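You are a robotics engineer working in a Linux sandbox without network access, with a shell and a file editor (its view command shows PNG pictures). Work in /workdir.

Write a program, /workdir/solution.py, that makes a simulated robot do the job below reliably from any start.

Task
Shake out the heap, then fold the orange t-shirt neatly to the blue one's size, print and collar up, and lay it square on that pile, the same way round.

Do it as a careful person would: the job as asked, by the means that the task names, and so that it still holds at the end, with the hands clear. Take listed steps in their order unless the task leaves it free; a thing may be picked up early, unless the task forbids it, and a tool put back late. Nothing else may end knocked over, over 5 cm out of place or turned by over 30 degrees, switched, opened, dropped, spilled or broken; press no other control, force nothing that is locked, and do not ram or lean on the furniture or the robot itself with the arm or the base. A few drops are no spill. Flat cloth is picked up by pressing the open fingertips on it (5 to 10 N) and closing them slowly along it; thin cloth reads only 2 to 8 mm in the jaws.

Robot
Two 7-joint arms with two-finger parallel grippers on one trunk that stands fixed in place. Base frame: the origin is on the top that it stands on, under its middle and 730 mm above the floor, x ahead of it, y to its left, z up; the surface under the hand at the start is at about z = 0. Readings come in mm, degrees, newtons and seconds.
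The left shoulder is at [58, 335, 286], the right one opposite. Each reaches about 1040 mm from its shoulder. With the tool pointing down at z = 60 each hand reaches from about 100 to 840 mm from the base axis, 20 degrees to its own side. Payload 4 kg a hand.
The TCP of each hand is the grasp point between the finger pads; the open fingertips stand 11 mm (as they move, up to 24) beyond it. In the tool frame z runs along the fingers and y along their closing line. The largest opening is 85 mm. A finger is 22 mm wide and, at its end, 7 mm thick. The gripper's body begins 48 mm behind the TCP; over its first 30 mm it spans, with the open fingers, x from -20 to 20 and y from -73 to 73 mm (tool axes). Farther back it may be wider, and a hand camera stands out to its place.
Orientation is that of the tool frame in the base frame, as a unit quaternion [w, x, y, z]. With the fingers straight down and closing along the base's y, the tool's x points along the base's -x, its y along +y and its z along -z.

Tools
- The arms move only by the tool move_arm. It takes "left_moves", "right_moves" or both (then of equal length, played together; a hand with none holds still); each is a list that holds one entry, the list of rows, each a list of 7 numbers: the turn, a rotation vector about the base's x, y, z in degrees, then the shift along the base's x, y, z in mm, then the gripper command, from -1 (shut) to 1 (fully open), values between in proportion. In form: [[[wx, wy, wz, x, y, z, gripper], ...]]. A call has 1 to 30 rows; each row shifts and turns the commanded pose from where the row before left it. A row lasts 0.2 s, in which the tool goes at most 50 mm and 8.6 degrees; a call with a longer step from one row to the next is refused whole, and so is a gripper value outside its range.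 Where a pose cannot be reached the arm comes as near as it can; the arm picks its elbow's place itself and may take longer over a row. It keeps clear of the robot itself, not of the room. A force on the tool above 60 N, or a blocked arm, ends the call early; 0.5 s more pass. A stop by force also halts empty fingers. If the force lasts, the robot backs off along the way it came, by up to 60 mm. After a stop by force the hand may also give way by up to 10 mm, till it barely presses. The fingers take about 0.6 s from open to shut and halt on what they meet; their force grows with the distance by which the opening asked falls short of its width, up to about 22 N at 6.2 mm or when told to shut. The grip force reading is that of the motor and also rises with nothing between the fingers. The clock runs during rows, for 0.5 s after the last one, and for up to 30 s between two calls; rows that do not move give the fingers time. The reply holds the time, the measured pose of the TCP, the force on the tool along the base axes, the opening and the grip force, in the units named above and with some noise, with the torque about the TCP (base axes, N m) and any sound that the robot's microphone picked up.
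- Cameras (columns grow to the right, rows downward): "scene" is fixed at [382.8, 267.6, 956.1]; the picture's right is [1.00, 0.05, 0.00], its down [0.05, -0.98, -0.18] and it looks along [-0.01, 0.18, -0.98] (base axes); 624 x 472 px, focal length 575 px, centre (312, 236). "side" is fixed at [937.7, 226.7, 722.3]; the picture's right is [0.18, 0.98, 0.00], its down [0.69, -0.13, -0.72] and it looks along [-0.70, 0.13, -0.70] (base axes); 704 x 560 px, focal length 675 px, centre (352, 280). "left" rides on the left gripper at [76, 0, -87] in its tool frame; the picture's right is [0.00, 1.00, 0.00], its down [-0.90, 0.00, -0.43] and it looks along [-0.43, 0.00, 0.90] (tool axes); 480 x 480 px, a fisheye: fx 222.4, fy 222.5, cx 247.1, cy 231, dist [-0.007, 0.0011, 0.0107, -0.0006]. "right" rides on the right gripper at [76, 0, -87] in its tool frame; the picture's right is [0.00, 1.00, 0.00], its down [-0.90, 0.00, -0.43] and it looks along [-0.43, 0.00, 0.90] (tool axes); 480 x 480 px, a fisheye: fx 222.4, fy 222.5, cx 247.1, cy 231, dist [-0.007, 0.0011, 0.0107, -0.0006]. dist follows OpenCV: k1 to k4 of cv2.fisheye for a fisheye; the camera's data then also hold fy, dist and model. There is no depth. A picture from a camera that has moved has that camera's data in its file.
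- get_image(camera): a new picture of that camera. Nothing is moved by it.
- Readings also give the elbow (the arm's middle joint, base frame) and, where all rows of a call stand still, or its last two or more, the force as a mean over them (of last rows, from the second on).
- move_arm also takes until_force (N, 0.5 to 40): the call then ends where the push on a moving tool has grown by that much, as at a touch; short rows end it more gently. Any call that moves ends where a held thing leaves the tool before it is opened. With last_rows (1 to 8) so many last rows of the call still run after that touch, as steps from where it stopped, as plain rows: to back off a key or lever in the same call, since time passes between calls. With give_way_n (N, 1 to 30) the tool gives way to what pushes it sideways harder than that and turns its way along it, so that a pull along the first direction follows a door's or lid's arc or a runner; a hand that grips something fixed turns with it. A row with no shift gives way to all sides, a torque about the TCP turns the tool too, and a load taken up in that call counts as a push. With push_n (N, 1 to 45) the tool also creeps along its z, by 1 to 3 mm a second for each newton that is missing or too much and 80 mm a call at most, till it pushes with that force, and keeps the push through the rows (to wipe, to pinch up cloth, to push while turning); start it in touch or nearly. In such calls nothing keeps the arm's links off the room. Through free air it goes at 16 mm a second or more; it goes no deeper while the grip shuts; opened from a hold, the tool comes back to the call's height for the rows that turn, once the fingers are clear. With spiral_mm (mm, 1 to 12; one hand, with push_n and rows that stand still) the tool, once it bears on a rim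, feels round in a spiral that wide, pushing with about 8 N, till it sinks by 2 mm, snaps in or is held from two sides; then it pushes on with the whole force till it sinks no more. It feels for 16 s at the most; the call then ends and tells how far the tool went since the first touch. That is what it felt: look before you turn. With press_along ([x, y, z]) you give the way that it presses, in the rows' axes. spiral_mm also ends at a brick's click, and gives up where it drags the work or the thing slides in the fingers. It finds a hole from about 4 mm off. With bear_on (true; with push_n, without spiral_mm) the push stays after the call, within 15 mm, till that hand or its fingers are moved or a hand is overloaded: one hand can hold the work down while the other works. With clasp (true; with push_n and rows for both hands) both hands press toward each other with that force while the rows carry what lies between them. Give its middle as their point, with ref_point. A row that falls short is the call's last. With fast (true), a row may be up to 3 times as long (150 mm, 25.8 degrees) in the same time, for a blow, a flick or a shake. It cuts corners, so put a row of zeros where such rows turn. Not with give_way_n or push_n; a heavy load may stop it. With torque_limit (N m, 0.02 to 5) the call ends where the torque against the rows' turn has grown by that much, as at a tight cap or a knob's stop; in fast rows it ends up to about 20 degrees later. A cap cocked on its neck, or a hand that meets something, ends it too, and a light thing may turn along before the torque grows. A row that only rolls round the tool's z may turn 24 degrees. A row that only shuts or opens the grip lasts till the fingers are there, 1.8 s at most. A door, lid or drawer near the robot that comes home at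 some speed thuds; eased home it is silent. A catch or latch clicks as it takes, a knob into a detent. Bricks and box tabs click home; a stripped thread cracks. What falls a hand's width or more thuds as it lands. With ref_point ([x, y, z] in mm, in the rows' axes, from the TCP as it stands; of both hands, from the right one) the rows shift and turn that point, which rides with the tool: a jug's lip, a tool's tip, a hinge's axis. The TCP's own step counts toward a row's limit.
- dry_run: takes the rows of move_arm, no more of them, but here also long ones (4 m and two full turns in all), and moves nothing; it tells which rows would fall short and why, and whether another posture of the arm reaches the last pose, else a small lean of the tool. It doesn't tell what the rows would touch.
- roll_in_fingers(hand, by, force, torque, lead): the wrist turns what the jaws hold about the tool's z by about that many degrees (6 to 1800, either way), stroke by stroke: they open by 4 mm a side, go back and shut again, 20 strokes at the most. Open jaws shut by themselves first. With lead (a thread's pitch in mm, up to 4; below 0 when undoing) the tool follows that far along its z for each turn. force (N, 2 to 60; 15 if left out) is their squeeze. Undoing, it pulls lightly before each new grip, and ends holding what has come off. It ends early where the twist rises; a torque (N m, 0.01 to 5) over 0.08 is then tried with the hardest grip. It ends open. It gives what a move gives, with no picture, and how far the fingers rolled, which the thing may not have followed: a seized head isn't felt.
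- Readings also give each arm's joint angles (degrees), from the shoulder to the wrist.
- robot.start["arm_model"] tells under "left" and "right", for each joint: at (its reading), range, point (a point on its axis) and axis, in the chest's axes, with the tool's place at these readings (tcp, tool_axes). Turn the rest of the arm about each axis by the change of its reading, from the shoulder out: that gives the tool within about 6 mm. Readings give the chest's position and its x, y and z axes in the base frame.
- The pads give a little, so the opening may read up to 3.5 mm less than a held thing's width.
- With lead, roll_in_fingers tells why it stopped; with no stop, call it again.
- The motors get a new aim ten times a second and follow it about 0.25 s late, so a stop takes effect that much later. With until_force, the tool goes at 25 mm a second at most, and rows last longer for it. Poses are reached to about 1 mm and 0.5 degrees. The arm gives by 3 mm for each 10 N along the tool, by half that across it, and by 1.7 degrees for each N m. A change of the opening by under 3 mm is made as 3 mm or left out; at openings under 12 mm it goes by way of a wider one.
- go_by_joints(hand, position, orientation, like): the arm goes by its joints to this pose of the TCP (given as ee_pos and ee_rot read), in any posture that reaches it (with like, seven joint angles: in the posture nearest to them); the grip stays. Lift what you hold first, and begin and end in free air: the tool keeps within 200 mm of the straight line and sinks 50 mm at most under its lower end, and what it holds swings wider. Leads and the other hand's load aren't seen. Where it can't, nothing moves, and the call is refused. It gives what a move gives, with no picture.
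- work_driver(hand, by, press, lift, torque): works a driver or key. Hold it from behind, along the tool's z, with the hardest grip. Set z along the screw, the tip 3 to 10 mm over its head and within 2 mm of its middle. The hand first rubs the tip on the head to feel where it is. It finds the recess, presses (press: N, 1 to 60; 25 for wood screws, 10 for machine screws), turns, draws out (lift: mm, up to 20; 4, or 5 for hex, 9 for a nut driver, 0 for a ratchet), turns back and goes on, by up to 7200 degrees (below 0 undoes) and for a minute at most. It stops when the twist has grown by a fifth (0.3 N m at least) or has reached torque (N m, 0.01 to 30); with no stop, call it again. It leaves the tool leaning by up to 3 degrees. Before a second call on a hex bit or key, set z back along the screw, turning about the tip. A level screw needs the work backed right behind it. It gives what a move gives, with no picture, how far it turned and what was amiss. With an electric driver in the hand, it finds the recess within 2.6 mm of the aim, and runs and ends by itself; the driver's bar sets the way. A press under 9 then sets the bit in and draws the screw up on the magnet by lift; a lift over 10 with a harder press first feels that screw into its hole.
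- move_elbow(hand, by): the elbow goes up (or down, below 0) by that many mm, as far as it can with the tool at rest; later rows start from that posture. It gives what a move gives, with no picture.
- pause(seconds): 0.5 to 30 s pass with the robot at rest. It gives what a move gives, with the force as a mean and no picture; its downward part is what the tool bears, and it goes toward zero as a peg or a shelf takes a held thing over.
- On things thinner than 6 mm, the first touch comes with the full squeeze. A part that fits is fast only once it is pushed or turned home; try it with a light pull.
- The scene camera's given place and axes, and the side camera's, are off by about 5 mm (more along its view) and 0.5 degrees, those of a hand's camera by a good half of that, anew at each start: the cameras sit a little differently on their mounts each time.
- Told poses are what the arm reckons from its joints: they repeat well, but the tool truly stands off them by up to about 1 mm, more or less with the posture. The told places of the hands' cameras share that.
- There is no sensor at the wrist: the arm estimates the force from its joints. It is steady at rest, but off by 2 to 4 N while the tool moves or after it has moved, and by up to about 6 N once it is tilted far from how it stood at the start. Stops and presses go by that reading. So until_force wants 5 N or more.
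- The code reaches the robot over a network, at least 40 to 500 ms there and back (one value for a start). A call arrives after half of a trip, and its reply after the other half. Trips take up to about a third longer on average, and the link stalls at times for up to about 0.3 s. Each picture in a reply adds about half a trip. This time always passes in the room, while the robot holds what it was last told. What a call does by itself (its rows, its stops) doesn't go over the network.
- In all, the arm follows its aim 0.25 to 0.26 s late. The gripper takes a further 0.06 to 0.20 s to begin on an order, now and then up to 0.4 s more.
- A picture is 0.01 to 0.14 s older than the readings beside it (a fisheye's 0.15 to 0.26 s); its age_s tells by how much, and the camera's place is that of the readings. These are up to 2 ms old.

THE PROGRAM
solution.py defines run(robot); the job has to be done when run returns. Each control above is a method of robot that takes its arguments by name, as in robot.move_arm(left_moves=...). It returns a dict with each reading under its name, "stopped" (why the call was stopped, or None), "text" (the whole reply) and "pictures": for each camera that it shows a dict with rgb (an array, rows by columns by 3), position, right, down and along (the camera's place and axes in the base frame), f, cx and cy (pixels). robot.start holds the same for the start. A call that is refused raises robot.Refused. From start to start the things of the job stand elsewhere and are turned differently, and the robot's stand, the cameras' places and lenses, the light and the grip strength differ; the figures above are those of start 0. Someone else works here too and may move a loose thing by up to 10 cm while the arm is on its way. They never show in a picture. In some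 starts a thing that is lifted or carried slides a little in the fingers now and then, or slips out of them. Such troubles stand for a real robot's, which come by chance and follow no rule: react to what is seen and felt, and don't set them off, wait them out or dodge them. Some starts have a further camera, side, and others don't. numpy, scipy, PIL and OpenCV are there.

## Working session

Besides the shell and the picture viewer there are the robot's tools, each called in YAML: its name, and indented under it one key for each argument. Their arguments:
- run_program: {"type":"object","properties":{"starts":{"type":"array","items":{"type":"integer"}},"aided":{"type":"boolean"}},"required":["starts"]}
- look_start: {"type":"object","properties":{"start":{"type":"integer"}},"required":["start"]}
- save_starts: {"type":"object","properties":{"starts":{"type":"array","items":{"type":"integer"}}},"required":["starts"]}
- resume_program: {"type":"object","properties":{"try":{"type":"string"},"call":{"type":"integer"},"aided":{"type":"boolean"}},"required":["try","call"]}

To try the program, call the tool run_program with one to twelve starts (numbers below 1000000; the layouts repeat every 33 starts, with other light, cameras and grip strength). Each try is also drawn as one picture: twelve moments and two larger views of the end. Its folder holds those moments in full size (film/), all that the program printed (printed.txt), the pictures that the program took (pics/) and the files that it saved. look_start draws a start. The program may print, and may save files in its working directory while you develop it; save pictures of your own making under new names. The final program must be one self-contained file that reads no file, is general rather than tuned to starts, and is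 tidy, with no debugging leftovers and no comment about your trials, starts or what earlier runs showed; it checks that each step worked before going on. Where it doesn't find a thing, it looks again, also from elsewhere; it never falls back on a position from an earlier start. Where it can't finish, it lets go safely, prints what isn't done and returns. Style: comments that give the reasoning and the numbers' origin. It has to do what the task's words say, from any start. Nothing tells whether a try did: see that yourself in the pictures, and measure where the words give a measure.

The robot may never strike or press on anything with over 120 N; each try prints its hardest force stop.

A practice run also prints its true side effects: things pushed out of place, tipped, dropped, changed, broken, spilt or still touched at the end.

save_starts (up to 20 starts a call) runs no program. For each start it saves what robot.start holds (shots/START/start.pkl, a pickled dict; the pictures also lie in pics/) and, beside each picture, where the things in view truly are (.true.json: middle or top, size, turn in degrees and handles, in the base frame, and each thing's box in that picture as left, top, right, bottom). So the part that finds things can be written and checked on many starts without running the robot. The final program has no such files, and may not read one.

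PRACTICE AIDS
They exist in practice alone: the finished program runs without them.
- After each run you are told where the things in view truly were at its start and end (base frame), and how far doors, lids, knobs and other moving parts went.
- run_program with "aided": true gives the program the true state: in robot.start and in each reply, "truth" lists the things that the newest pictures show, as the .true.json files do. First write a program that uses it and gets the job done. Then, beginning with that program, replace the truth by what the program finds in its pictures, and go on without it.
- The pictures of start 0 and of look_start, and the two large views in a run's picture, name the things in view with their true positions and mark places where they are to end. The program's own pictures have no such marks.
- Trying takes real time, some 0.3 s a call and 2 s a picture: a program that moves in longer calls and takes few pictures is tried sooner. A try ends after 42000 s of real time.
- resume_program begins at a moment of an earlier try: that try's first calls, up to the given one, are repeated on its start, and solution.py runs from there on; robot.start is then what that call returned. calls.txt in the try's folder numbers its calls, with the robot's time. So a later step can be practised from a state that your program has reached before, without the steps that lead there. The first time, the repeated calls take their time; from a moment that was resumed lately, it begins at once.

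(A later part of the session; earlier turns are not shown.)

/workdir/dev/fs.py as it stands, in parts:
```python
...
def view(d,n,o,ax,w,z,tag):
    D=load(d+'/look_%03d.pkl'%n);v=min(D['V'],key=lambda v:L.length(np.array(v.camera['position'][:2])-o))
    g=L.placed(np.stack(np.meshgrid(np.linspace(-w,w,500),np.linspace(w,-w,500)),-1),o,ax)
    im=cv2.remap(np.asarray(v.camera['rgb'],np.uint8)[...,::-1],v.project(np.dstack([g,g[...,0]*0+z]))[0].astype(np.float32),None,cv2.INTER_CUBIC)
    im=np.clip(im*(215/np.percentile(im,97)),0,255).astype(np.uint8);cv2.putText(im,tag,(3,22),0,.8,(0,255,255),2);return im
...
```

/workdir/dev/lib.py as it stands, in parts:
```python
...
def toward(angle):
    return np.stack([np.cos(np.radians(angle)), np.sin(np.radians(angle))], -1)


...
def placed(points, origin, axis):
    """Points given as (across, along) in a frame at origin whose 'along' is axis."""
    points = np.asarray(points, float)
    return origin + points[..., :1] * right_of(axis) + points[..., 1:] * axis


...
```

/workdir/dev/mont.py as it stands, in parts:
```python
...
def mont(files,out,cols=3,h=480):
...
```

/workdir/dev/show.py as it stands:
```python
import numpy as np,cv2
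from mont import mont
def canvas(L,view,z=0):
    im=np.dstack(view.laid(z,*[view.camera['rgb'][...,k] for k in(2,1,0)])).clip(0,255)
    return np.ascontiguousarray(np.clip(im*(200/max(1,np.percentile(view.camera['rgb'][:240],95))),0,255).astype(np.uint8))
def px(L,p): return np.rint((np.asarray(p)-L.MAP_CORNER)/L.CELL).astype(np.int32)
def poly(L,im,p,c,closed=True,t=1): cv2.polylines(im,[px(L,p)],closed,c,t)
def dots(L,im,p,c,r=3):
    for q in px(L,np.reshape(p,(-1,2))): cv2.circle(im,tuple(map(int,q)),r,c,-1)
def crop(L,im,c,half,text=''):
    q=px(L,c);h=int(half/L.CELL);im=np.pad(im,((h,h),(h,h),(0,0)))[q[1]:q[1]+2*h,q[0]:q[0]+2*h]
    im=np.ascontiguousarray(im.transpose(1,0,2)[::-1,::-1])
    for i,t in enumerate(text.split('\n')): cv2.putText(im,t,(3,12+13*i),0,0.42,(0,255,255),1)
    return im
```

```bash
cd /workdir; cat src/a_geometry.py src/b_vision.py
```

```text
"""Shake out a t-shirt, fold it to the size of the folded ones and lay it on their pile.

The shirt is only ever gripped while it lies on the table, and each step is
chosen from what the two hand cameras see there:

  heap             lift it by a tip, shake it and trail it out: its far end is a corner
  two far corners  stretch it between the hands, shake it, lay it down: the hem lies open
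  hem              take both its corners and lay the shirt flat, print down
  flat shirt       fold both sides in, then the collar end over the hem, which turns the print up
  packet           take it by its open end, lay it on the pile and draw it square by its fold

Where the arms lack room for a step, the shirt is slid to a better place. Where the table
has no such place, the pile is pushed aside at first and pushed back at the end.
Where a check fails, the hands let go and the job goes on from what is then seen.

Lengths are in mm, angles in degrees and forces in N, all in the base frame.
"""
import contextlib
import itertools

import cv2
import numpy as np
from scipy import ndimage
from scipy.spatial import cKDTree
from scipy.spatial.transform import Rotation
from scipy.stats import siegelslopes

HANDS = ("left", "right")


class Setback(Exception):
    """A step did not work; the hands let go and the job goes on from what is seen."""


class NoRoom(Setback):
    """The arms have no safe way to make a step; nothing has moved."""


class Stuck(Exception):
    """The job cannot be finished."""


# ---------------------------------------------------------------- plane geometry

def length(v):
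    return np.linalg.norm(v, axis=-1)


def unit(v):
    return v / (length(v)[..., None] + 1e-9)


def dot(a, b):
    return np.sum(a * b, axis=-1)


def bearing(v):
    return np.degrees(np.arctan2(v[..., 1], v[..., 0]))


def toward(angle):
    return np.stack([np.cos(np.radians(angle)), np.sin(np.radians(angle))], -1)


def right_of(v):
    return np.stack([v[..., 1], -v[..., 0]], -1)


def wrap(angle, period=360):
    return (angle + period / 2) % period - period / 2


def placed(points, origin, axis):
    """Points given as (across, along) in a frame at origin whose 'along' is axis."""
    points = np.asarray(points, float)
    return origin + points[..., :1] * right_of(axis) + points[..., 1:] * axis


def local(points, origin, axis):
    """The inverse of placed()."""
    return np.stack([dot(points - origin, right_of(axis)), dot(points - origin, axis)], -1)


def resampled(polygon, step):
    """Evenly spaced points along a closed polygon."""
    ring = np.vstack([polygon, polygon[:1]]).astype(float)
    way = np.r_[0, np.cumsum(length(np.diff(ring, axis=0)))]
    at = np.arange(0, way[-1], step)
    return np.column_stack([np.interp(at, way, ring[:, k]) for k in (0, 1)])


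def covering(polygon, step=50):
    """Points on and in a polygon."""
    polygon = np.asarray(polygon, np.float32)
    grid = itertools.product(*(np.arange(low, high, step, dtype=float) for low, high in zip(polygon.min(0), polygon.max(0))))
    return np.vstack([polygon, resampled(polygon, step), *(p for p in grid if cv2.pointPolygonTest(polygon, p, False) > 0)])


def excess(value, limit, scale):
    """A cost that is zero up to the limit and 1 at one scale beyond it."""
    return (np.maximum(value - limit, 0) / scale) ** 2


# ---------------------------------------------------------------- maps of the table

# Maps cover what the arms reach, in cells of about one hand camera pixel.
CELL = 2.0
MAP_CORNER = np.array([-200.0, -950.0])
MAP_XY = MAP_CORNER + CELL * np.stack(np.meshgrid(np.arange(620), np.arange(950)), -1)


def lookup(grid, points):
    cells = np.rint((points - MAP_CORNER) / CELL).astype(int)
    return grid[cells[..., 1].clip(0, grid.shape[0] - 1), cells[..., 0].clip(0, grid.shape[1] - 1)]


def filled(polygon):
    mask = np.zeros(MAP_XY.shape[:2], np.uint8)
    cv2.fillPoly(mask, [np.rint((polygon - MAP_CORNER) / CELL).astype(np.int32)], 1)
    return mask > 0


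def depth_inside(mask):
    """Distance from the mask's border, negative outside it."""
    inner, outer = (cv2.distanceTransform(m.astype(np.uint8), cv2.DIST_L2, 5) for m in (mask, ~mask))
    return CELL * np.clip(np.where(mask, inner - 0.5, 0.5 - outer), -1000, 1000)


def disc(diameter):
    cells = int(diameter / CELL) | 1
    return cv2.getStructuringElement(cv2.MORPH_ELLIPSE, (cells, cells))


def opened(mask, diameter):
    return cv2.morphologyEx(mask.astype(np.uint8), cv2.MORPH_OPEN, disc(diameter)) > 0


def closed(mask, diameter):
    return cv2.morphologyEx(mask.astype(np.uint8), cv2.MORPH_CLOSE, disc(diameter)) > 0


def area(mask):
    return mask.sum() * CELL ** 2


def main_patch(mask, within):
    """The connected patch that covers most of 'within', with its holes filled."""
    labels, _ = ndimage.label(mask)
    counts = np.bincount(labels[within & mask], minlength=1)
    if not counts.any():
        return np.zeros_like(mask)
    return ndimage.binary_fill_holes(labels == counts.argmax())


def outline(mask):
    rings, _ = cv2.findContours(mask.astype(np.uint8), cv2.RETR_EXTERNAL, cv2.CHAIN_APPROX_NONE)
    if not rings:
        raise Setback("the pictures show nothing where something was expected")
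    return MAP_CORNER + CELL * max(rings, key=cv2.contourArea)[:, 0]


def hull(points):
    return cv2.convexHull(points.astype(np.float32))[:, 0].astype(float)


# ---------------------------------------------------------------- seeing

class View:
    """A hand camera's picture, sorted by colour and laid onto level planes."""

    def __init__(self, picture, obstacles=()):
        self.camera, self.pixels = picture, {}
        rgb = cv2.GaussianBlur(np.asarray(picture["rgb"], np.float32), (0, 0), 0.8) + 3
        # Colour ratios don't change with shade; taken against the wood's, nor with the light.
        red = np.log(rgb[..., 0] / rgb[..., 1])
        warm = np.log(rgb[..., 0] / rgb[..., 2])
        rows, columns = np.indices(red.shape)
        # The lens's circle, without the part that shows the hand's own fingers.
        clear = np.hypot(columns - picture["cx"], rows - picture["cy"]) < 1.06 * picture["f"]
        clear &= rows - picture["cy"] < np.where(np.abs(columns - picture["cx"]) < 125, 15, 60)
        clear = clear.astype(np.uint8)
        for *centre, radius in obstacles:
            rim, ahead = self.project(centre + radius * unit(np.array(list(itertools.product((-1, 0, 1), repeat=3)))))
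            if ahead.any():
                cv2.fillConvexPoly(clear, np.rint(hull(rim)).astype(np.int32), 0)
        woody = (clear > 0) & (red > 0.12) & (red < 0.46) & (warm - red > 0.24)
        wood_red, wood_warm = (np.median(red[woody]), np.median(warm[woody])) if woody.sum() > 2000 else (0.28, 0.75)
        red, warm = red - wood_red, warm - wood_warm
        # Against the wood the shirt is 0.35 redder, the floor 0.5 and the blue shirt 1.2 colder.
        # In blue light the ironing board's cover is over twice as bright, the floor about as bright.
        pale = np.log(rgb[..., 2] / np.median(rgb[woody if woody.any() else ~woody, 2])) - 0.5
        self.layers = {"clear": clear - 0.5, "pale": pale, "orange": red - 0.17, "blue": -0.68 - warm,
                       "wood": np.minimum(0.11 - np.abs(red - 0.02), 0.24 - np.abs(warm))}

    def project(self, points):
        """Pixels of points in the fisheye picture, and whether they lie in its field."""
        camera = self.camera
        ray = points - np.asarray(camera["position"])
        x, y, z = (ray @ np.asarray(camera[axis]) for axis in ("right", "down", "along"))
        off_axis = np.hypot(x, y) + 1e-9
        angle = np.arctan2(off_axis, z)
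        scale = angle * np.polyval([*camera["dist"][::-1], 1], np.minimum(angle, 1.3) ** 2) / off_axis
        return np.stack([camera["cx"] + camera["f"] * scale * x, camera["cy"] + camera["fy"] * scale * y], -1), angle < 1.3

    def laid(self, z, *images):
        if z not in self.pixels:
            self.pixels[z] = self.project(np.dstack([MAP_XY, np.full(MAP_XY.shape[:2], z)]))[0].astype(np.float32)
        return [cv2.remap(image.astype(np.float32), self.pixels[z], None, cv2.INTER_LINEAR, borderValue=-1)
                for image in images]

    def shows(self, colour, z):
        """Maps of where the plane at height z has that colour, and of where it is seen at all."""
        score, clear = self.laid(z, self.layers[colour], self.layers["clear"])
        return (score > 0) & (clear > 0), clear > 0


def agreed(views, colour, z, within):
    """The patch of that colour at height z on which the views agree.

    Their borders are averaged where they differ by no more than the cameras'
    mounting error (4 mm each). A larger difference is the parallax of something
    higher, and there the innermost border is the true one.
    """
    depths = []
    for view in views:
        mask, seen = view.shows(colour, z)
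        patch = closed(main_patch(closed(opened(mask, 6), 10), within), 26)
        patch = ndimage.binary_fill_holes(patch)
        depth = np.where(patch, depth_inside(patch | ~seen), depth_inside(patch))
        depths.append(np.ma.array(depth, mask=~(seen | patch)))
    depths = np.ma.stack(depths)
    return main_patch(np.minimum(depths.mean(0), depths.min(0) + 4).filled(-1) > 0, within)


def print_on(views, colour, z, patch):
    """The print is what lacks the cloth's colour well inside its outline."""
    inner = depth_inside(patch) > 14
    return max((inner & seen & ~mask for mask, seen in (view.shows(colour, z) for view in views)), key=area)


def share_seen(views, z, patch):
    """How much of the patch's outline is its own, and not the border of what can be seen."""
    seen = np.any([view.shows("clear", z)[1] for view in views], 0)
    return (lookup(depth_inside(seen), outline(patch)) > 5).mean()


class Box:
    """The rectangle of a folded shirt; its axis points from the fold to the collar."""

    def __init__(self, mask, collar_way):
        self.mask, self.print_at, self.print_area = mask, None, 0
        rim = outline(mask)
        sides = toward(cv2.minAreaRect(rim.astype(np.float32))[2] + np.arange(0, 360, 90))
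        self.axis = sides[np.argmax(sides @ collar_way)]
        self.centre = MAP_XY[mask].mean(0)
        # The two long sides give the direction better than the rounded corners do.
        for _ in range(3):
            s, t = local(rim, self.centre, self.axis).T
            middle = np.abs(t) < 0.32 * np.ptp(t)
            if not ((middle & (s < 0)).any() and (middle & (s > 0)).any()):
                raise Setback("what is seen is not the shape of a folded shirt")
            (slope_a, left), (slope_b, right) = (siegelslopes(s[middle & side], t[middle & side]) for side in (s < 0, s > 0))
            fold = np.median(t[(t < 0) & (np.abs(s) < 0.4 * (right - left))])
            collar = np.percentile(t, 97)
            self.centre = placed([(left + right) / 2, (fold + collar) / 2], self.centre, self.axis)
            self.axis = unit(placed([(slope_a + slope_b) / 2, 1], 0, self.axis))
        self.size = np.array([right - left, collar - fold]) + CELL
        self.sticks_out = (np.abs(local(rim, self.centre, self.axis)) - self.size / 2).max()
        self.fullness = area(mask) / self.size.prod()

    def point(self, across, along):
        """A point in shares of the size, from -0.5 to 0.5."""
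        return placed(self.size * (across, along), self.centre, self.axis)

    def section(self, along):
        """The middle and the width of the cloth at that share of the length."""
        s, t = local(MAP_XY[self.mask], self.point(0, along), self.axis).T
        left, right = np.percentile(s[np.abs(t) < 12], (0.5, 99.5))
        return placed(((left + right) / 2, 0), self.point(0, along), self.axis), right - left + CELL

    def nearest_way(self, way):
        """Of the four directions along its sides, the one nearest to this."""
        return toward(bearing(way) + wrap(bearing(self.axis) - bearing(way), 90))

    def shape(self):
        return self.size * [(-.5, -.5), (.5, -.5), (.5, .5), (-.5, .5)]

    def corners(self):
        return placed(self.shape(), self.centre, self.axis)


# The pile is two folded shirts of 21 mm each.
PILE_TOP = 42.0
PRINT_AREA = 5500.0  # what a smooth print covers in the pictures, in mm2


def find_folded(views, colour, z, mask):
    """A folded shirt that shows its print, which lies in the half away from the collar."""
    if area(mask) < 150 ** 2 or share_seen(views, z, mask) < 0.85:
        return None
    marks = print_on(views, colour, z, mask)
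    if not 500 < area(marks) < 2 * PRINT_AREA:
        return None
    box = Box(mask, unit(MAP_XY[mask].mean(0) - MAP_XY[marks].mean(0)))
    box.print_at, box.print_area = MAP_XY[marks].mean(0), area(marks)
    centred = abs(local(box.print_at, box.centre, box.axis)[0]) < 22
    return box if centred and 0.85 < box.fullness < 1.1 else None


# Half the outline of the shirt lying flat, as (across, along) from the middle of its hem,
# measured in the hand cameras' pictures.
HEM_CORNER, ARMPIT, CUFF_LOW, CUFF_TOP = (158, 0), (158, 250), (205, 250), (246, 330)
SHOULDER, COLLAR_END, NAPE = (155, 386), (50, 433), (0, 424)
HALF_SHIRT = np.array([HEM_CORNER, ARMPIT, CUFF_LOW, CUFF_TOP, SHOULDER, COLLAR_END], float)
SHIRT = np.vstack([HALF_SHIRT, [NAPE], HALF_SHIRT[::-1] * (-1, 1)])
SHIRT_RIM = resampled(SHIRT, 8)
ON_BODY = np.abs(SHIRT_RIM[:, 0]) <= ARMPIT[0]
SHIRT_LENGTH = COLLAR_END[1]


def matched(origin, axis, tree, weights=1.0, rounds=15):
    """Move the shirt's outline rigidly onto the nearest points of a seen outline."""
    for reach in np.geomspace(40, 8, rounds):
        distance, nearest = tree.query(placed(SHIRT_RIM, origin, axis))
        trust = weights / (1 + (distance / reach) ** 2)
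        model_mean, seen_mean = (np.average(p, 0, trust) for p in (SHIRT_RIM, tree.data[nearest]))
        model, seen = SHIRT_RIM - model_mean, tree.data[nearest] - seen_mean
        axis = unit(trust @ (model[:, 1:] * seen - model[:, :1] * right_of(seen)))
        origin = seen_mean - placed(model_mean, 0, axis)
    return origin, axis


class Cloth:
    """What is seen of the orange shirt."""

    def __init__(self, views, mask, z):
        self.mask = mask
        self.rim = resampled(outline(mask), 3)
        self.tree = cKDTree(self.rim)
        self.depth = depth_inside(mask)
        self.centre = MAP_XY[mask].mean(0)
        self.print_up = area(print_on(views, "orange", z, mask)) > 300
        middle = SHIRT_RIM.mean(0)
        fits = [matched(self.centre - placed(middle, 0, axis), axis, self.tree) for axis in toward(np.arange(0, 360, 30))]
        shapes = [filled(placed(SHIRT, *fit)) for fit in fits]
        overlaps = [(shape & mask).sum() / (shape | mask).sum() for shape in shapes]
        self.overlap = max(overlaps)
        self.origin, self.axis = matched(*fits[np.argmax(overlaps)], self.tree, ON_BODY)

    def flat(self):
        """The body lies open. A cuff may be turned over, as long as it stays outside the side fold."""
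        missing = -lookup(self.depth, placed(SHIRT_RIM[ON_BODY], self.origin, self.axis))
        across = local(self.rim, self.origin, self.axis)[:, 0]
        return (self.overlap > 0.85 and missing.max() < 22 and missing.mean() < 8
                and min(across.max(), -across.min()) > ARMPIT[0] + 20)

    def tips(self):
        """Corners of the outline, their outward directions and the share of cloth round them."""
        corners = cv2.approxPolyDP(hull(self.rim).astype(np.float32), 6, True)[:, 0].astype(float)
        cells = MAP_XY[self.mask]
        near = [cells[length(cells - corner) < 45] for corner in corners]
        outward = unit(corners - [part.mean(0) for part in near])
        bluntness = np.array([len(part) for part in near]) * CELL ** 2 / (np.pi * 45 ** 2)
        return corners, outward, bluntness

    def hems(self):
        """Straight edges of the hem's length between two square corners, as (corners, inward).

        One that is shorter by a tenth has a corner tucked under, which laying it out would not undo.
        """
        if self.flat():
            return [(placed([HEM_CORNER, np.negative(HEM_CORNER)], self.origin, self.axis), self.axis)]
        corners, _, _ = self.tips()
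        found = []
        for a, b in itertools.permutations(corners, 2):
            half, middle, inward = length(b - a) / 2, (a + b) / 2, -right_of(unit(b - a))
            if not (0.91 < half / HEM_CORNER[0] < 1.03 and lookup(self.depth, middle + 40 * inward) > 15
                    and ((self.rim - middle) @ inward).max() > ARMPIT[1]):
                continue
            edge = [(s, 0) for s in np.linspace(-half, half, 12)]
            sides = [(s, t) for s in (-half, half) for t in (15, 30, 45, 60, 75, 90)]
            error = np.sqrt(np.mean(lookup(self.depth, placed(edge + sides, middle, inward)) ** 2))
            if error < 17:
                found.append((error, np.array([a, b]), inward))
        return [hem[1:] for hem in sorted(found, key=lambda hem: hem[0])]
```

```bash
cd /workdir; cat dev/tail.py; cat dev/variants.py; cat dev/ft2.py; cat dev/ft.py; cat dev/mk.sh
```

```text
# ======================= development only =======================
import os, sys, time, pickle, traceback
class Halt(BaseException): pass
def say(*a):
    with open('log.txt','a') as f: print(*a,file=f)
def ints(x): return str(np.rint(np.asarray(x,float)).astype(int).tolist()).replace(' ','')
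class Spy:
    def __init__(s,r,cap):
        s.r=r;s.Refused=r.Refused;s.t0=time.time();s.cap=cap;s.n=0;s.T=s.B=None;s.t=0
        s.start=r.start if 'left_ee_pos' in r.start else r.pause(seconds=0.5)
    def note(s,tag,r):
        s.n+=1
        for t in r.get('truth') or []:
            if 'orange' in t['name']:s.T=t
            if 'blue t' in t['name']:s.B=t
        if 'time' not in r:return r
        s.t=r['time'];st=[f.name for f in traceback.extract_stack() if f.name not in('note','follow','must_follow','move_arm','w')]
        say(s.n,'.'.join(st[-2:]),tag,'t',r['time'],'real %.0f'%(time.time()-s.t0),*['| %s z%.1f F%s w%s'%(ints(r[h+'_ee_pos'][:2]),r[h+'_ee_pos'][2],ints(r[h+'_ft_force']),r[h+'_opening']) for h in HANDS],(r['stopped'] or '')[:110])
        say('    #q',*[ints(r[h+'_joint angles']) for h in HANDS])
        for l in r['text'].split('\n'):
            if l and not l.startswith(('time','left_','right_','chest','left joints','right joints','stopped')): say('    !',l[:220])
        if s.B and 'push' in ''.join(st): say('    #B',ints(s.B['centre']),s.B['yaw'])
        if s.T: say('    #T',ints(s.T['own_corners']),ints(s.T['neck']),{k:v for k,v in s.T.items() if k not in('own_corners','neck','name','box','corners','centre')})
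        if time.time()-s.t0>s.cap: raise Halt()
        return r
    def move_arm(s,**k): return s.note('[%d]'%len(k['left_moves'][0]),s.r.move_arm(**k))
    def pause(s,**k): return s.note('',s.r.pause(**k))
    def get_image(s,**k): return s.note('',s.r.get_image(**k))
    def go_by_joints(s,**k):
        try: return s.note(k['hand']+ints(k['like']),s.r.go_by_joints(**k))
        except s.Refused as e: say('    ! refused',str(e)[:200]);raise
def hook(owner,name,after=None,before=None):
    f=getattr(owner,name)
    def w(*a,**k):
        if before: before(*a,**k)
        r=f(*a,**k)
        if after: after(r,*a,**k)
        return r
    setattr(owner,name,w)
def why(a,plans,k):
    P=a.rated(plans[k][None],True)[0][0];P=np.concatenate([a.aim[:,None],P],1);n=P.shape[1];t=np.arange(0,n-.99,1/3)
    Q=np.stack([[np.interp(t,range(n),P[h,:,j]) for j in range(7)] for h in(0,1)]).transpose(0,2,1);B=[];o={}
    for h in(0,1):
        q=within_reach(h,Q[h]);ax,w,e=posture(h,q);b=balls(h,ax,w,e,q[:,6]);B.append(b);sp=length(w-SHOULDERS[h]);be=angle_between(w-e,ax[...,2]);hi=np.cross(ax[...,2],w-e)
        ro=q[:,3]-azimuth(h,q[:,:2]);ro+=wrap(np.degrees(np.arctan2(-dot(hi,ax[...,0]),dot(hi,ax[...,1])))-ro);pi=(q[:,2]<8)*(q[:,6]>40);le=length(q[:,LEAN])
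        for nm,v in dict(far=excess(sp,FARTHEST+3,5),near=excess(-sp,3-NEAREST,8),bend=excess(be,MOST_BEND+1,3),straight=excess(-be,-22,14),roll=excess(abs(ro),145,8),lean=excess(le,0,35)+excess(le*pi,20,6),uneven=excess(abs(dot(q[:,LEAN]-Q[h][:,LEAN],ax[:,XY,1]))*pi,0,1.5),
            fixed=excess(-gap(b[:,LOWER],BALL_RADII[LOWER],FIXED_BALLS[:,XYZ],FIXED_BALLS[:,3]),-40,9),own=excess(-gap(b[:,HAND],BALL_RADII[HAND],b[:,UPPER],BALL_RADII[UPPER]),-30,11),obst=excess(-clearance(b,a.obstacles),-8,2.3)).items():o['LR'[h]+nm]=v
    o['arms']=excess(-gap(B[0],BALL_RADII,B[1],BALL_RADII),-70,15)
    say('   why',*['%s %.0f@%.1f'%(k,v.max(),t[v.argmax()]-1) for k,v in o.items() if v.max()>1.5])
_run=run
def run(robot):
    G=globals();n=int(os.getcwd().split('start')[-1].split('_')[0]) if 'start' in os.getcwd() else 0
    v=VARIANTS.get(n,{});G.update(v);say('variant',v);spy=Spy(robot,CAP);e=Arms.easiest
    def easy(a,plans,extra=0.,*more):
        who=[f.name for f in traceback.extract_stack() if f.name not in('easy','best_site','make_fold','w','slide','tow')][-1];c=a.rated(plans,True)[1] if who!='look' or MOCK else 0
        try:r=e(a,plans,extra,*more)
        except NoRoom: say('plan',who,'- NO%.0f'%np.min(c));why(a,plans,np.unravel_index(c.argmin(),c.shape)) if MOCK else 0;raise
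        if who!='look' or MOCK: say('plan',who,ints(r[1]),'%.0f/%.0f'%(c[r[1]],(c+extra)[r[1]]))
        if MOCK and c[r[1]]>4: why(a,plans,r[1])
        return r
    Arms.easiest=easy;MOCK='mock' in os.getcwd()
    def shot(views,sc,*a,**k):
        pickle.dump(dict(views=[(v.camera,v.layers['clear']>0) for v in views],T=spy.T,B=spy.B,table=np.packbits(sc.table),t=spy.t),open('look_%03d.pkl'%spy.n,'wb'))
        if sc.pile and spy.B: say('pile',spy.n,ints(sc.pile.size),'off',ints(local(sc.pile.centre,np.array(spy.B['centre'][:2]),toward(spy.B['yaw']+90))),'%.1f'%wrap(bearing(sc.pile.axis)-spy.B['yaw']-90))
    hook(Scene,'photograph',shot)
    def room(j,cloth,plans,*a):
        c=j.arms.rated(plans)[1];k=np.unravel_index(c.argmin(),c.shape);say('room: strain %.0f cramped %.0f key %.0f'%(c[k],j.cramped(plans)[k],j.arms.rated(plans[...,KEY_STEPS,:])[1].min()));why(j.arms,plans,k)
    hook(Job,'make_room',before=room)
    hook(Cloth,'__init__',lambda r,c,*a:say('cloth',spy.n,'overlap %.3f'%c.overlap,'flat',c.flat(),'up',c.print_up,ints(c.origin),ints(bearing(c.axis)),'hems',len(c.hems())))
    hook(Box,'__init__',lambda r,b,*a:sys._getframe(3).f_code.co_name!='photograph' and say('box',spy.n,ints(b.centre),ints(bearing(b.axis)),ints(b.size),'out %.0f full %.2f'%(b.sticks_out,b.fullness)))
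    hook(Setback,'__init__',lambda r,s,*a:say('SETBACK',*a))
    hook(Job,'misfit',lambda r,j,b:say('RESULT misfit %.0f off'%r,ints(local(b.centre,j.pile.centre,j.pile.axis)),'turn %.0f'%wrap(bearing(b.axis)-bearing(j.pile.axis)),ints(b.size),'out %.0f full %.2f'%(b.sticks_out,b.fullness),'print %.0f'%((b.point(0,.5)-b.print_at)@b.axis)))
    hook(Job,'crowded',lambda r,j:say('crowded',r));hook(Job,'push_pile',before=lambda j,w,d:say('push',ints(bearing(w)),ints(d),ints(j.pile.centre)))
    def snap(*a,**k):
        for c in('side','scene'):
            try: spy.get_image(camera=c)
            except robot.Refused: pass
    if SNAP:
        late=lambda *a,**k:any(f.name in('stack',) for f in traceback.extract_stack()) and snap()
        hook(Job,'carry',late);hook(Job,'pinch',late);hook(Job,'release',late);hook(Job,'fold',snap)
    try:_run(spy)
    except Halt: say('HALT')
    except Exception: say(traceback.format_exc())
    say('END t',spy.t,spy.T,spy.B)
VARIANTS={};CAP=10400;SNAP=True;TIME_LIMIT=800.
import pickle,sys,numpy as np,cv2
from scipy import ndimage as N
from show import mont
P=[p for p in pickle.load(open('ft.pkl','rb')) if p['name'][-1] in sys.argv[1]]
X,Y=np.meshgrid(np.arange(-134,135,2.),np.arange(134,-135,-2.))
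for p in P:
    M=p['M'];inner=(N.distance_transform_edt(M)>6)&(N.distance_transform_edt(~p['pr'])>5);r=[]
    for I in p['I']:
        a=np.log(I[...,0]+5);f=lambda s:N.gaussian_filter(a*inner,s)/(N.gaussian_filter(inner*1.,s)+1e-6)
        e=(f(1.5)-f(6))[inner];r.append(np.sqrt(np.mean(e**2)))
    p['rough']=1000*min(r);p['asym']=(M^M[:,::-1]).sum()*4/2
    s,t=X[p['pr']],Y[p['pr']];low=t<t.mean();p['tilt']=np.degrees(np.arctan(np.polyfit(s[t<t.mean()-3],t[t<t.mean()-3],1)[0]))
    top=np.array([Y[:,k][M[:,k]].max() if M[:,k].any() else -99 for k in range(M.shape[1])]);x=X[0];w=p['size'][0]/2
    p['sh']=[p['size'][1]/2-top[np.abs(x-s*(w-20))<8].mean() for s in(-1,1)]
P.sort(key=lambda p:p[sys.argv[2]]);ims=[]
for p in P:
    I=p['I'][0];a=cv2.resize(np.clip(I*(215/np.percentile(I,97)),0,255).astype(np.uint8)[...,::-1],(405,405),interpolation=cv2.INTER_CUBIC)
    cv2.putText(a,'%s %dx%d r%d a%d'%(p['name'],*p['size'],p['rough'],p['asym']),(3,22),0,.8,(0,255,255),2)
    cv2.putText(a,'f%.2f p%d s%d,%d t%d o%d'%(p['full'],p['area']/100,*p['sh'],p['tilt'],p['out']),(3,398),0,.8,(0,255,255),2);ims.append(a)
mont(ims,'m.png',8,235)
# ft.py runs : collect packets (table: first look after the fold; pile: last look of each stacking)
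import sys,re,os
from fs import *
from scipy import ndimage as N
P=[]
for run in sys.argv[1:]:
  for d in sorted(glob.glob(f'../runs/{run}_start*')):
    log=open(d+'/log.txt').read()
    for k,m in enumerate(re.finditer(r'plan fold \[(\d+)',log)):
        b=log[m.end():];b=re.split(r'\nSETBACK the [sfc]|\nSETBACK a |\nRESULT|\nHALT|\ncloth ',b)[0];ns=[int(x) for x in re.findall(r'box (\d+)',b)]
        if not ns: continue
        todo=[('T',ns[0],12)]+([('P',ns[-1],54)] if 'draw_home.release' in b and b.rindex('draw_home.release')<b.rindex('\nbox') else [])
        for kind,n,z in todo:
            D=load(d+'/look_%03d.pkl'%n);M=L.agreed(D['V'],'orange',z,D['table']);B=L.find_folded(D['V'],'orange',z,M)
            if B is None: print('none',d[-3:],kind);continue
            g=L.placed(np.stack(np.meshgrid(np.arange(-134,135,2.),np.arange(134,-135,-2.)),-1),B.centre,B.axis)
            I=[cv2.remap(np.asarray(v.camera['rgb'],np.float32),v.project(np.dstack([g,g[...,0]*0+z+8]))[0].astype(np.float32),None,cv2.INTER_LINEAR) for v in D['V']]
            pr=L.print_on(D['V'],'orange',z,M)
            P.append(dict(name=d[-3:]+'abc'[k]+kind,size=B.size,out=B.sticks_out,full=B.fullness,I=I,M=L.lookup(M,g),pr=L.lookup(pr,g),at=L.local(B.print_at,B.centre,B.axis),area=B.print_area))
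pickle.dump(P,open('ft.pkl','wb'));print(len(P))
cd /workdir/dev; OMP_NUM_THREADS=1 python3 mock.py "$1" > /tmp/mock.out 2>&1; sed 's/, -[0-9]*,/,/' /tmp/mock.out | sort -n | uniq -c | cut -c7-190
```

```bash
cd /workdir; sed -n 1,60p src/c_arms.py; grep -n "def \|^class " src/c_arms.py src/d_scene.py | sed -n 1,80p; sed -n '/def follow/,/def must_follow/p' src/c_arms.py
```

```text
# ---------------------------------------------------------------- a model of the arms

# From robot.start["arm_model"]; the shut fingertips stand 24 mm beyond the TCP.
SHOULDERS = np.array([[60.0, 330.0, 286.0], [60.0, -330.0, 286.0]])
UPPER_ARM, FOREARM, TIP = 421.0, 314.0, 24.3
WRIST_TO_TIP = 309.5 + TIP
# The elbow's range keeps the wrist 243 to 735 mm from the shoulder, and the wrist bends
# by 117 degrees at most; these leave a margin.
NEAREST, FARTHEST, MOST_BEND = 275.0, 712.0, 104.0
# Nearer than this to the upright through the shoulder, the wrist makes the elbow swing round.
OVERHEAD = 60.0

# A pose is 7 numbers: the place of the shut fingertips, the bearing of the tool's x
# (the camera's side), the lean of the fingers from straight down as a vector, the opening.
XY, XYZ, Z, HEADING, LEAN, WIDTH = slice(0, 2), slice(0, 3), 2, 3, slice(4, 6), 6
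UPRIGHT = np.zeros(2)


def pose(xy, z, heading, lean=UPRIGHT, width=0.0):
    xy = np.asarray(xy, float)
    parts = xy[..., 0], xy[..., 1], z, heading, lean[..., 0], lean[..., 1], width
    return np.stack(np.broadcast_arrays(*parts), -1)


def altered(q, z=None, width=None, shift=UPRIGHT):
    return pose(q[..., XY] + shift, q[..., Z] if z is None else z, q[..., HEADING], q[..., LEAN],
                q[..., WIDTH] if width is None else width)


def track(*poses):
    """One hand's poses in a row; leading axes number alternatives."""
    return np.stack(np.broadcast_arrays(*poses), -2)


HOVER, TOUCH, SHUT, CARRY = 0, 1, 2, 3  # the steps that a pinching hand's track begins with

# Open jaws stand this wide: enough to gather a grip of cloth, and slim beside the other hand.
JAWS = 45.0
# An idle hand waits ahead of its own shoulder and outward, higher than the hands start.
PARKED = np.array([pose((400, 490), 360, 25, width=JAWS), pose((400, -490), 360, -25, width=JAWS)])


def orientation(q):
    flat = q.reshape(-1, 7)
    lean = Rotation.from_rotvec(np.c_[right_of(flat[:, LEAN]), np.zeros(len(flat))], degrees=True)
    return lean * Rotation.from_euler("xz", np.c_[np.full(len(flat), 180), flat[:, HEADING]], degrees=True)


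def finger_axis(q):
    tilt = np.radians(length(q[..., LEAN]))[..., None]
    return np.concatenate([unit(q[..., LEAN]) * np.sin(tilt), -np.cos(tilt)], -1)


def azimuth(hand, xy):
    return bearing(xy - SHOULDERS[hand, XY])


def angle_between(a, b):
    return np.degrees(np.arccos(dot(unit(a), unit(b)).clip(-1, 1)))

src/c_arms.py:19:def pose(xy, z, heading, lean=UPRIGHT, width=0.0):
src/c_arms.py:25:def altered(q, z=None, width=None, shift=UPRIGHT):
src/c_arms.py:30:def track(*poses):
src/c_arms.py:43:def orientation(q):
src/c_arms.py:49:def finger_axis(q):
src/c_arms.py:54:def azimuth(hand, xy):
src/c_arms.py:58:def angle_between(a, b):
src/c_arms.py:62:def raised_elbow(hand, wrist):
src/c_arms.py:71:def within_reach(hand, q, line=None):
src/c_arms.py:88:def posture(hand, q):
src/c_arms.py:108:def shortening(width):
src/c_arms.py:113:def balls(hand, axes, wrist, elbow, width):
src/c_arms.py:122:def gap(a, radii_a, b, radii_b):
src/c_arms.py:128:def clearance(body, obstacles):
src/c_arms.py:138:def strain(plans, obstacles):
src/c_arms.py:170:def both(hand, own, other):
src/c_arms.py:176:def either_way(first, second):
src/c_arms.py:181:def alone(own):
src/c_arms.py:186:def pinching_hands(plans):
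src/c_arms.py:191:def wrist_choices(plans):
src/c_arms.py:216:def corner_drop(lean):
src/c_arms.py:226:class Arms:
src/c_arms.py:229:    def __init__(self, robot):
src/c_arms.py:235:    def read(self, hand, name):
src/c_arms.py:238:    def joint_sense(self, hand):
src/c_arms.py:242:    def measured(self, hand):
src/c_arms.py:252:    def body(self, hand):
src/c_arms.py:256:    def approaches(self, goals):
src/c_arms.py:264:    def rated(self, plans, from_here=False):
src/c_arms.py:266:        def rate(some):
src/c_arms.py:279:    def approach(self, plan):
src/c_arms.py:285:    def easiest(self, plans, extra=0.0, limit=MOST_STRAIN):
src/c_arms.py:295:    def holds(self, hand):
src/c_arms.py:299:    def steps(self, start, goal, stride, turn):
src/c_arms.py:301:        def at(shares):
src/c_arms.py:312:    def follow(self, plan, stride=48, fast=False, **options):
src/c_arms.py:348:    def must_follow(self, plan, stride=48, fast=False, **options):
src/c_arms.py:352:    def twisted(self, hand):
src/c_arms.py:357:    def settle(self, hand, q):
src/d_scene.py:13:class Scene:
src/d_scene.py:16:    def __init__(self, robot, arms):
src/d_scene.py:23:    def photograph(self, hands):
src/d_scene.py:32:    def add_to_maps(self, views):
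src/d_scene.py:52:    def map_obstacles(self):
src/d_scene.py:72:    def look(self, target, hands=(0, 1)):
src/d_scene.py:88:    def survey(self):
src/d_scene.py:96:    def find_orange(self, near, z):
src/d_scene.py:109:    def find_cloth(self, near):
src/d_scene.py:112:    def find_pile(self):
src/d_scene.py:119:    def crowding(self, points, margin=20):
src/d_scene.py:124:    def room_along(self, shape, routes):
src/d_scene.py:130:    def least_room(self, shape, start):
src/d_scene.py:134:    def routes(self, shape, start, goals, costs):
src/d_scene.py:156:    def snagging(self, left, right):
src/d_scene.py:161:    def sites(self, shape, count, margin=20):
src/d_scene.py:176:    def good_sites(self, shape, margin, cost_at, origins, axes):
src/d_scene.py:193:    def best_site(self, shape, margin, plans_at):
src/d_scene.py:195:        def brushing(origins, axes):
src/d_scene.py:199:        def cost_at(origins, axes):
    def follow(self, plan, stride=48, fast=False, **options):
        """Move through plan [hand, step, pose]; stride is in mm a row, one value or one a step."""
        poses = [self.aim]
        goals = np.swapaxes(plan, 0, 1)
        for start, goal, pace in zip([self.aim, *goals], goals, np.broadcast_to(stride, len(goals))):
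            poses.extend(self.steps(start, goal, pace, 13 if fast else 7.8))
        for hand, way in enumerate(np.swapaxes(poses, 0, 1)):
            gaps = clearance(balls(hand, *posture(hand, way), way[:, WIDTH]), self.obstacles)
            if gaps.min() < min(gaps[0], 0) - 3:
                raise NoRoom("something stands in the hands' way")
        rows, ends = [], []
        for before, after in zip(poses, poses[1:]):
            turn = (orientation(after) * orientation(before).inv()).as_rotvec(degrees=True)
            shift = (after - before)[:, XYZ] - TIP * (finger_axis(after) - finger_axis(before))
            size = max(length(turn).max() / 8.5, length(shift).max() / 49.5) / (3 if fast else 1)
            parts = int(size) + 1
            grip = 5 * np.rint(after[:, WIDTH] / 5) / 42.5 - 1  # the jaws don't follow steps under 3 mm
            rows += [np.c_[turn / parts, shift / parts, grip]] * parts
            ends += [before + (after - before) * (k + 1) / parts for k in range(parts)]
        for first in range(0, len(rows), 30):
            part = np.array(rows[first:first + 30])
            try:
                self.reading = self.robot.move_arm(left_moves=[part[:, 0].tolist()], right_moves=[part[:, 1].tolist()],
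                                                   fast=fast, **options)
            except self.robot.Refused as refusal:
                raise NoRoom(f"the robot refused a move ({refusal})") from refusal
            self.aim = ends[first + len(part) - 1].copy()
            # A pressed hand gives 3 mm for 10 N, so 20 mm off means that the rows weren't played.
            missed = max(length(self.measured(hand)[XYZ] - self.aim[hand, XYZ]) for hand in (0, 1)) > 20
            if self.reading["stopped"] or missed or "out of reach" in self.reading["text"]:
                for hand in (0, 1):
                    self.aim[hand, :WIDTH] = self.measured(hand)[:WIDTH]
                if self.reading["stopped"] or missed or first + 30 < len(rows):
                    return False
        return True

    def must_follow(self, plan, stride=48, fast=False, **options):
```

```bash
cd /workdir; cat dev/lg.sh dev/sd.py dev/res4.py dev/fs.py | cut -c1-260; grep -n "SETBACK\|plan fold\|plan make\|box\|cloth" runs/020_start400/log.txt | head -50 | cut -c1-150
```

```text
# lg.sh run start from to
awk -v a=$3 -v b=$4 '/^[0-9]+ /{n=$1} n>=a&&n<=b' /workdir/runs/$1_start$2/log.txt | grep -v "${5:-#}\|stops so far\|^plan look\|^pile" | sed 's/ real [0-9]*//; s/ cpu.*//; s/the force on the tool//' | cut -c1-170
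# sd.py run cols h k(last k pictures) cam starts... : crops of fixed-camera pictures round the last box
import sys,glob,re,json,cv2,numpy as np
from show import mont
def crop(f,c,half=170):
    j=json.load(open(f[:-4]+'.json'));im=cv2.imread(f);r=np.array(c)-j['position'];x,y,z=(r@j[a] for a in('right','down','along'))
    u,v,s=j['cx']+j['f']*x/z,j['cy']+j['f']*y/z,j['f']*half/z
    M=np.array([[s/250,0,u-s],[0,s/250,v-s]]);o=cv2.warpAffine(im,M,(500,500),flags=cv2.INTER_CUBIC|cv2.WARP_INVERSE_MAP)
    o=np.clip(o*(215/max(np.percentile(o,97),1)),0,255).astype(np.uint8);cv2.putText(o,f.split('start')[1].replace('/pics/',' ')[:-4],(3,22),0,.8,(0,255,255),2);return o
if __name__=='__main__':
  run,cols,h,k,cam=sys.argv[1],*map(int,sys.argv[2:5]),sys.argv[5];ims=[]
  for s in sys.argv[6:] or [d.split('start')[1] for d in sorted(glob.glob(f'../runs/{run}_start*'))]:
    d=f'../runs/{run}_start{s}';c=eval(re.findall(r'box \d+ (\S+)',open(d+'/log.txt').read())[-1])+[55]
    fs=sorted(glob.glob(d+f'/pics/*_{cam}.png')) or sorted(glob.glob(d+'/pics/*_scene.png'))
    ims+=[crop(f,c) for f in fs[-k:]]
  mont(ims,'m.png',cols,h)
# res4.py run h [starts...] : packet on the table, then every look at it on the pile, up to the first check
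import sys,re
from pk import *
run,h=sys.argv[1],int(sys.argv[2]);ims=[]
for s in sys.argv[3:] or [d.split('start')[1] for d in sorted(glob.glob(f'../runs/{run}_start*'))]:
    log=open(f'../runs/{run}_start{s}/log.txt').read()
    for m in re.finditer(r'plan stack \[',log):
        rest=re.split(r'\n(?:RESULT|SETBACK the [sfc]|NEXT|HALT)',log[m.start():])[0]
        if 'lay_on_pile' not in rest.split('\nbox')[0] or '\nbox' not in rest: continue
        i=log.rindex('plan fold [',0,m.start());ns=list(dict.fromkeys(re.findall(r'box (\d+) ',rest)))
        ims+=[view(run,s,re.findall(r'box (\d+) ',log[i:])[0]),view(run,s,ns[0],58,170),view(run,s,ns[-1],58)]
ims=[cv2.resize(i,(600,600)) for i in ims]
mont(ims,'m.png',6,h)
# fs.py run cols h starts... : each folding, from the flat shirt to the first look at the packet, in the shirt's frame
import sys,re,os
from seq import *
def view(d,n,o,ax,w,z,tag):
    D=load(d+'/look_%03d.pkl'%n);v=min(D['V'],key=lambda v:L.length(np.array(v.camera['position'][:2])-o))
    g=L.placed(np.stack(np.meshgrid(np.linspace(-w,w,500),np.linspace(w,-w,500)),-1),o,ax)
    im=cv2.remap(np.asarray(v.camera['rgb'],np.uint8)[...,::-1],v.project(np.dstack([g,g[...,0]*0+z]))[0].astype(np.float32),None,cv2.INTER_CUBIC)
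    im=np.clip(im*(215/np.percentile(im,97)),0,255).astype(np.uint8);cv2.putText(im,tag,(3,22),0,.8,(0,255,255),2);return im
if __name__=='__main__':
  run,cols,h=sys.argv[1],int(sys.argv[2]),int(sys.argv[3]);ims=[]
  for s in sys.argv[4:]:
    d=f'../runs/{run}_start{s}';log=open(d+'/log.txt').read();looks=sorted(int(f[-7:-4]) for f in glob.glob(d+'/look_*.pkl'))
    for m in re.finditer(r'cloth (\d+) overlap \S+ flat True up False (\S+) (\S+).*\n(?:(?!cloth).*\n)*?(?:room|plan fold_side)',log):
        n0=int(m.group(1));ax=L.toward(float(m.group(3)));rest=log[m.start():].split('SETBACK the s')[0].split('SETBACK a ')[0];k=rest.find('plan fold [')
        if k<0: last=int(re.findall(r'\n(\d+) ',rest)[-1])
        else: last=int(re.search(r'box (\d+)',rest[k:]).group(1))
        row=[]
        for n in [n for n in looks if n0<=n<=last]:
            D=load(d+'/look_%03d.pkl'%n);M=L.agreed(D['V'],'orange',8,D['table']);o=L.MAP_XY[M].mean(0)
            steps=re.findall(r'plan (fold_side|fold|make_room) (\S+)',log[:[m.end() for m in re.finditer(r'\n(\d+) ',log) if int(m.group(1))<=n][-1]])
            if n>n0: ax=L.Box(M,ax).axis if np.ptp(L.local(L.MAP_XY[M],o,ax)[:,0])<260 else ax
            row.append(view(d,n,o,ax,150 if n==last and k>=0 else 270,8,f'{s}:{n} '+(' '.join(steps[-1]) if n>n0 else '')))
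        ims+=row+[row[0]*0]*(-len(row)%cols)
  mont(ims,'m.png',cols,h)
2:box 2 [253,574] -126 [182,222] out 1 full 0.94
9:box 9 [260,574] -127 [177,219] out 1 full 0.95
10:cloth 9 overlap 0.186 flat False up False [346,493] 26 hems 0
30:cloth 18 overlap 0.357 flat False up False [409,-9] 102 hems 0
55:box 31 [259,567] -127 [178,215] out 0 full 0.95
56:cloth 31 overlap 0.739 flat False up False [438,292] -166 hems 1
74:box 41 [261,568] -128 [177,217] out 1 full 0.96
75:cloth 41 overlap 0.898 flat True up False [577,366] -137 hems 1
76:plan fold_side [0,0] 1/6
91:box 50 [260,568] -127 [183,213] out 1 full 0.95
92:plan fold_side [0,0] 0/5
105:box 58 [261,568] -127 [182,213] out 1 full 0.95
106:plan fold_side [1,1] 10/19
119:box 66 [261,567] -127 [182,212] out 1 full 0.95
120:plan fold_side [0,0] 0/5
133:box 74 [260,567] -127 [183,212] out 1 full 0.95
134:plan fold_side [0,0] 0/5
147:box 82 [260,568] -127 [183,212] out 1 full 0.95
148:plan fold_side [0,1] 0/9
161:box 90 [260,567] -127 [183,212] out 1 full 0.95
162:plan fold_side [1,0] 10/15
175:box 98 [261,569] -127 [178,214] out 1 full 0.96
176:plan fold_side [0,1] 0/9
189:box 106 [260,568] -127 [183,213] out 1 full 0.95
190:SETBACK a side does not stay folded
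195:box 110 [261,568] -127 [183,213] out 1 full 0.95
196:cloth 110 overlap 0.570 flat False up False [620,316] -147 hems 0
214:cloth 118 overlap 0.339 flat False up False [481,375] -115 hems 0
235:cloth 128 overlap 0.459 flat False up True [469,361] -122 hems 0
262:box 142 [259,568] -127 [177,215] out 0 full 0.96
263:cloth 142 overlap 0.565 flat False up False [31,349] -26 hems 0
286:box 154 [259,567] -127 [177,215] out 0 full 0.95
291:box 158 [257,567] -127 [176,217] out 1 full 0.96
292:cloth 158 overlap 0.670 flat False up False [402,290] -172 hems 1
312:box 169 [256,567] -127 [176,215] out 1 full 0.96
313:cloth 169 overlap 0.913 flat True up True [593,367] -145 hems 1
316:plan make_room [2,0] 0/4
327:box 176 [255,561] -128 [177,218] out 1 full 0.95
328:cloth 176 overlap 0.920 flat True up True [491,286] -147 hems 1
348:box 187 [258,570] -127 [180,215] out 1 full 0.96
349:cloth 187 overlap 0.930 flat True up False [191,9] 60 hems 1
350:plan fold_side [2,0] 0/0
365:box 196 [256,563] -127 [177,221] out 1 full 0.95
366:plan fold_side [0,0] 1/6
381:box 205 [257,565] -128 [177,223] out 1 full 0.95
384:plan make_room [9,0] 0/7
395:box 212 [257,563] -129 [177,218] out 2 full 0.95
396:plan fold_side [1,0] 0/5
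411:box 221 [257,562] -128 [177,218] out 2 full 0.95
412:box 221 [324,175] 73 [193,426] out 9 full 0.97
```

```bash
cd /workdir/dev; cat > f400.py <<'E'
import sys
from fs import *
d='../runs/020_start400';ax=L.toward(-137.);o=L.placed((0,216),np.array([577,366.]),ax)
mont([view(d,n,o,ax,290,8,str(n)) for n in (41,50,58,66,74,82,90,98,106)],'m.png',5,330)
E
OMP_NUM_THREADS=1 python3 f400.py
```

```text
(no output)
```

View /workdir/dev/m.png

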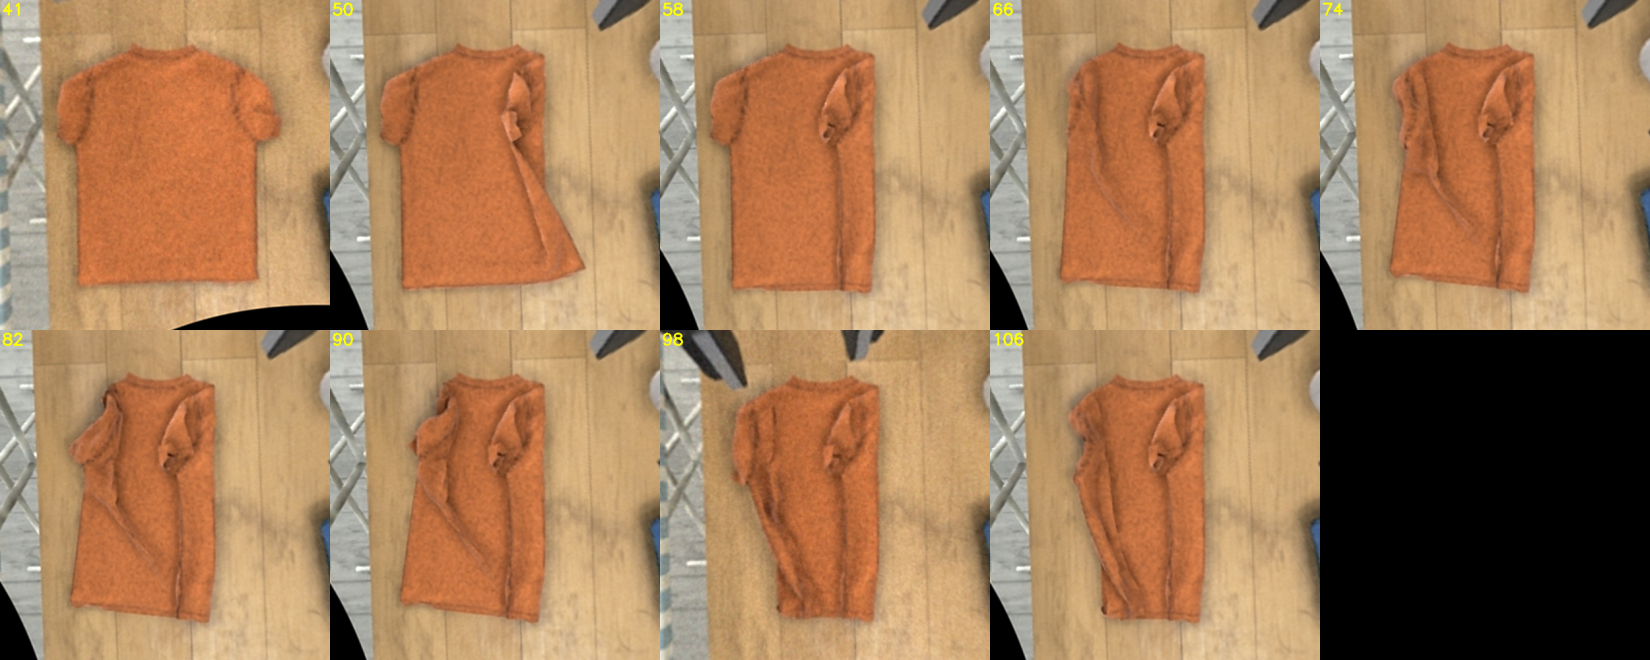

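```bash
cd /workdir; for r in 016 017 018 019 020; do for d in runs/${r}_start*; do s=$(grep "plan fold_side\|plan fold \|SETBACK a side" $d/log.txt | sed 's/plan fold_side //; s/plan fold .*/|/; s/SETBACK.*/X/' | tr '\n' ' '); echo "${d#runs/} $s"; done; done | grep ",1\]" | cut -c1-220; grep -n "MOST_STRAIN =" src/*.py
```

```text
016_start334 [0,0] 2/7 [0,0] 0/5 [3,1] 4/8 | 
016_start340 [2,1] 0/4 [1,1] 0/9 [1,0] 1/6 | 
016_start344 [3,0] 0/0 [3,1] 0/4 | [2,0] 0/0 [0,0] 0/5 [1,0] 0/5 | [2,0] 0/0 [0,0] 0/5 [1,0] 0/5 
016_start345 [2,1] 2/6 [1,0] 1/6 [0,0] 1/6 | [3,0] 0/0 [1,0] 0/5 [1,0] 3/8 | 
016_start353 [3,0] 1/1 [3,1] 0/5 | [3,0] 0/0 [1,0] 0/5 [0,0] 0/5 | 
016_start358 [2,0] 2/2 [2,0] 3/3 | [1,0] 0/5 [1,0] 0/5 [2,1] 0/4 | [0,0] 0/5 [0,0] 0/5 [0,1] 0/9 [0,0] 0/5 [0,0] 0/5 [0,0] 0/5 [0,0] 0/5 X 
019_start388 [2,0] 1/1 [2,1] 0/4 | 
020_start400 [0,0] 1/6 [0,0] 0/5 [1,1] 10/19 [0,0] 0/5 [0,0] 0/5 [0,1] 0/9 [1,0] 10/15 [0,1] 0/9 X [2,0] 0/0 [0,0] 1/6 [1,0] 0/5 | 
020_start401 [2,1] 4/8 [1,0] 0/5 [0,0] 0/5 | [3,0] 3/3 [3,1] 11/15 | 
020_start406 [2,0] 0/0 [1,1] 0/10 [1,0] 1/6 | 
020_start411 [2,1] 9/13 [1,0] 0/5 [1,0] 0/5 | 
src/c_arms.py:135:MOST_STRAIN = 12grep: runs/017_start353/log.txt: No such file or directory
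grep: runs/018_start345/log.txt: No such file or directory
```

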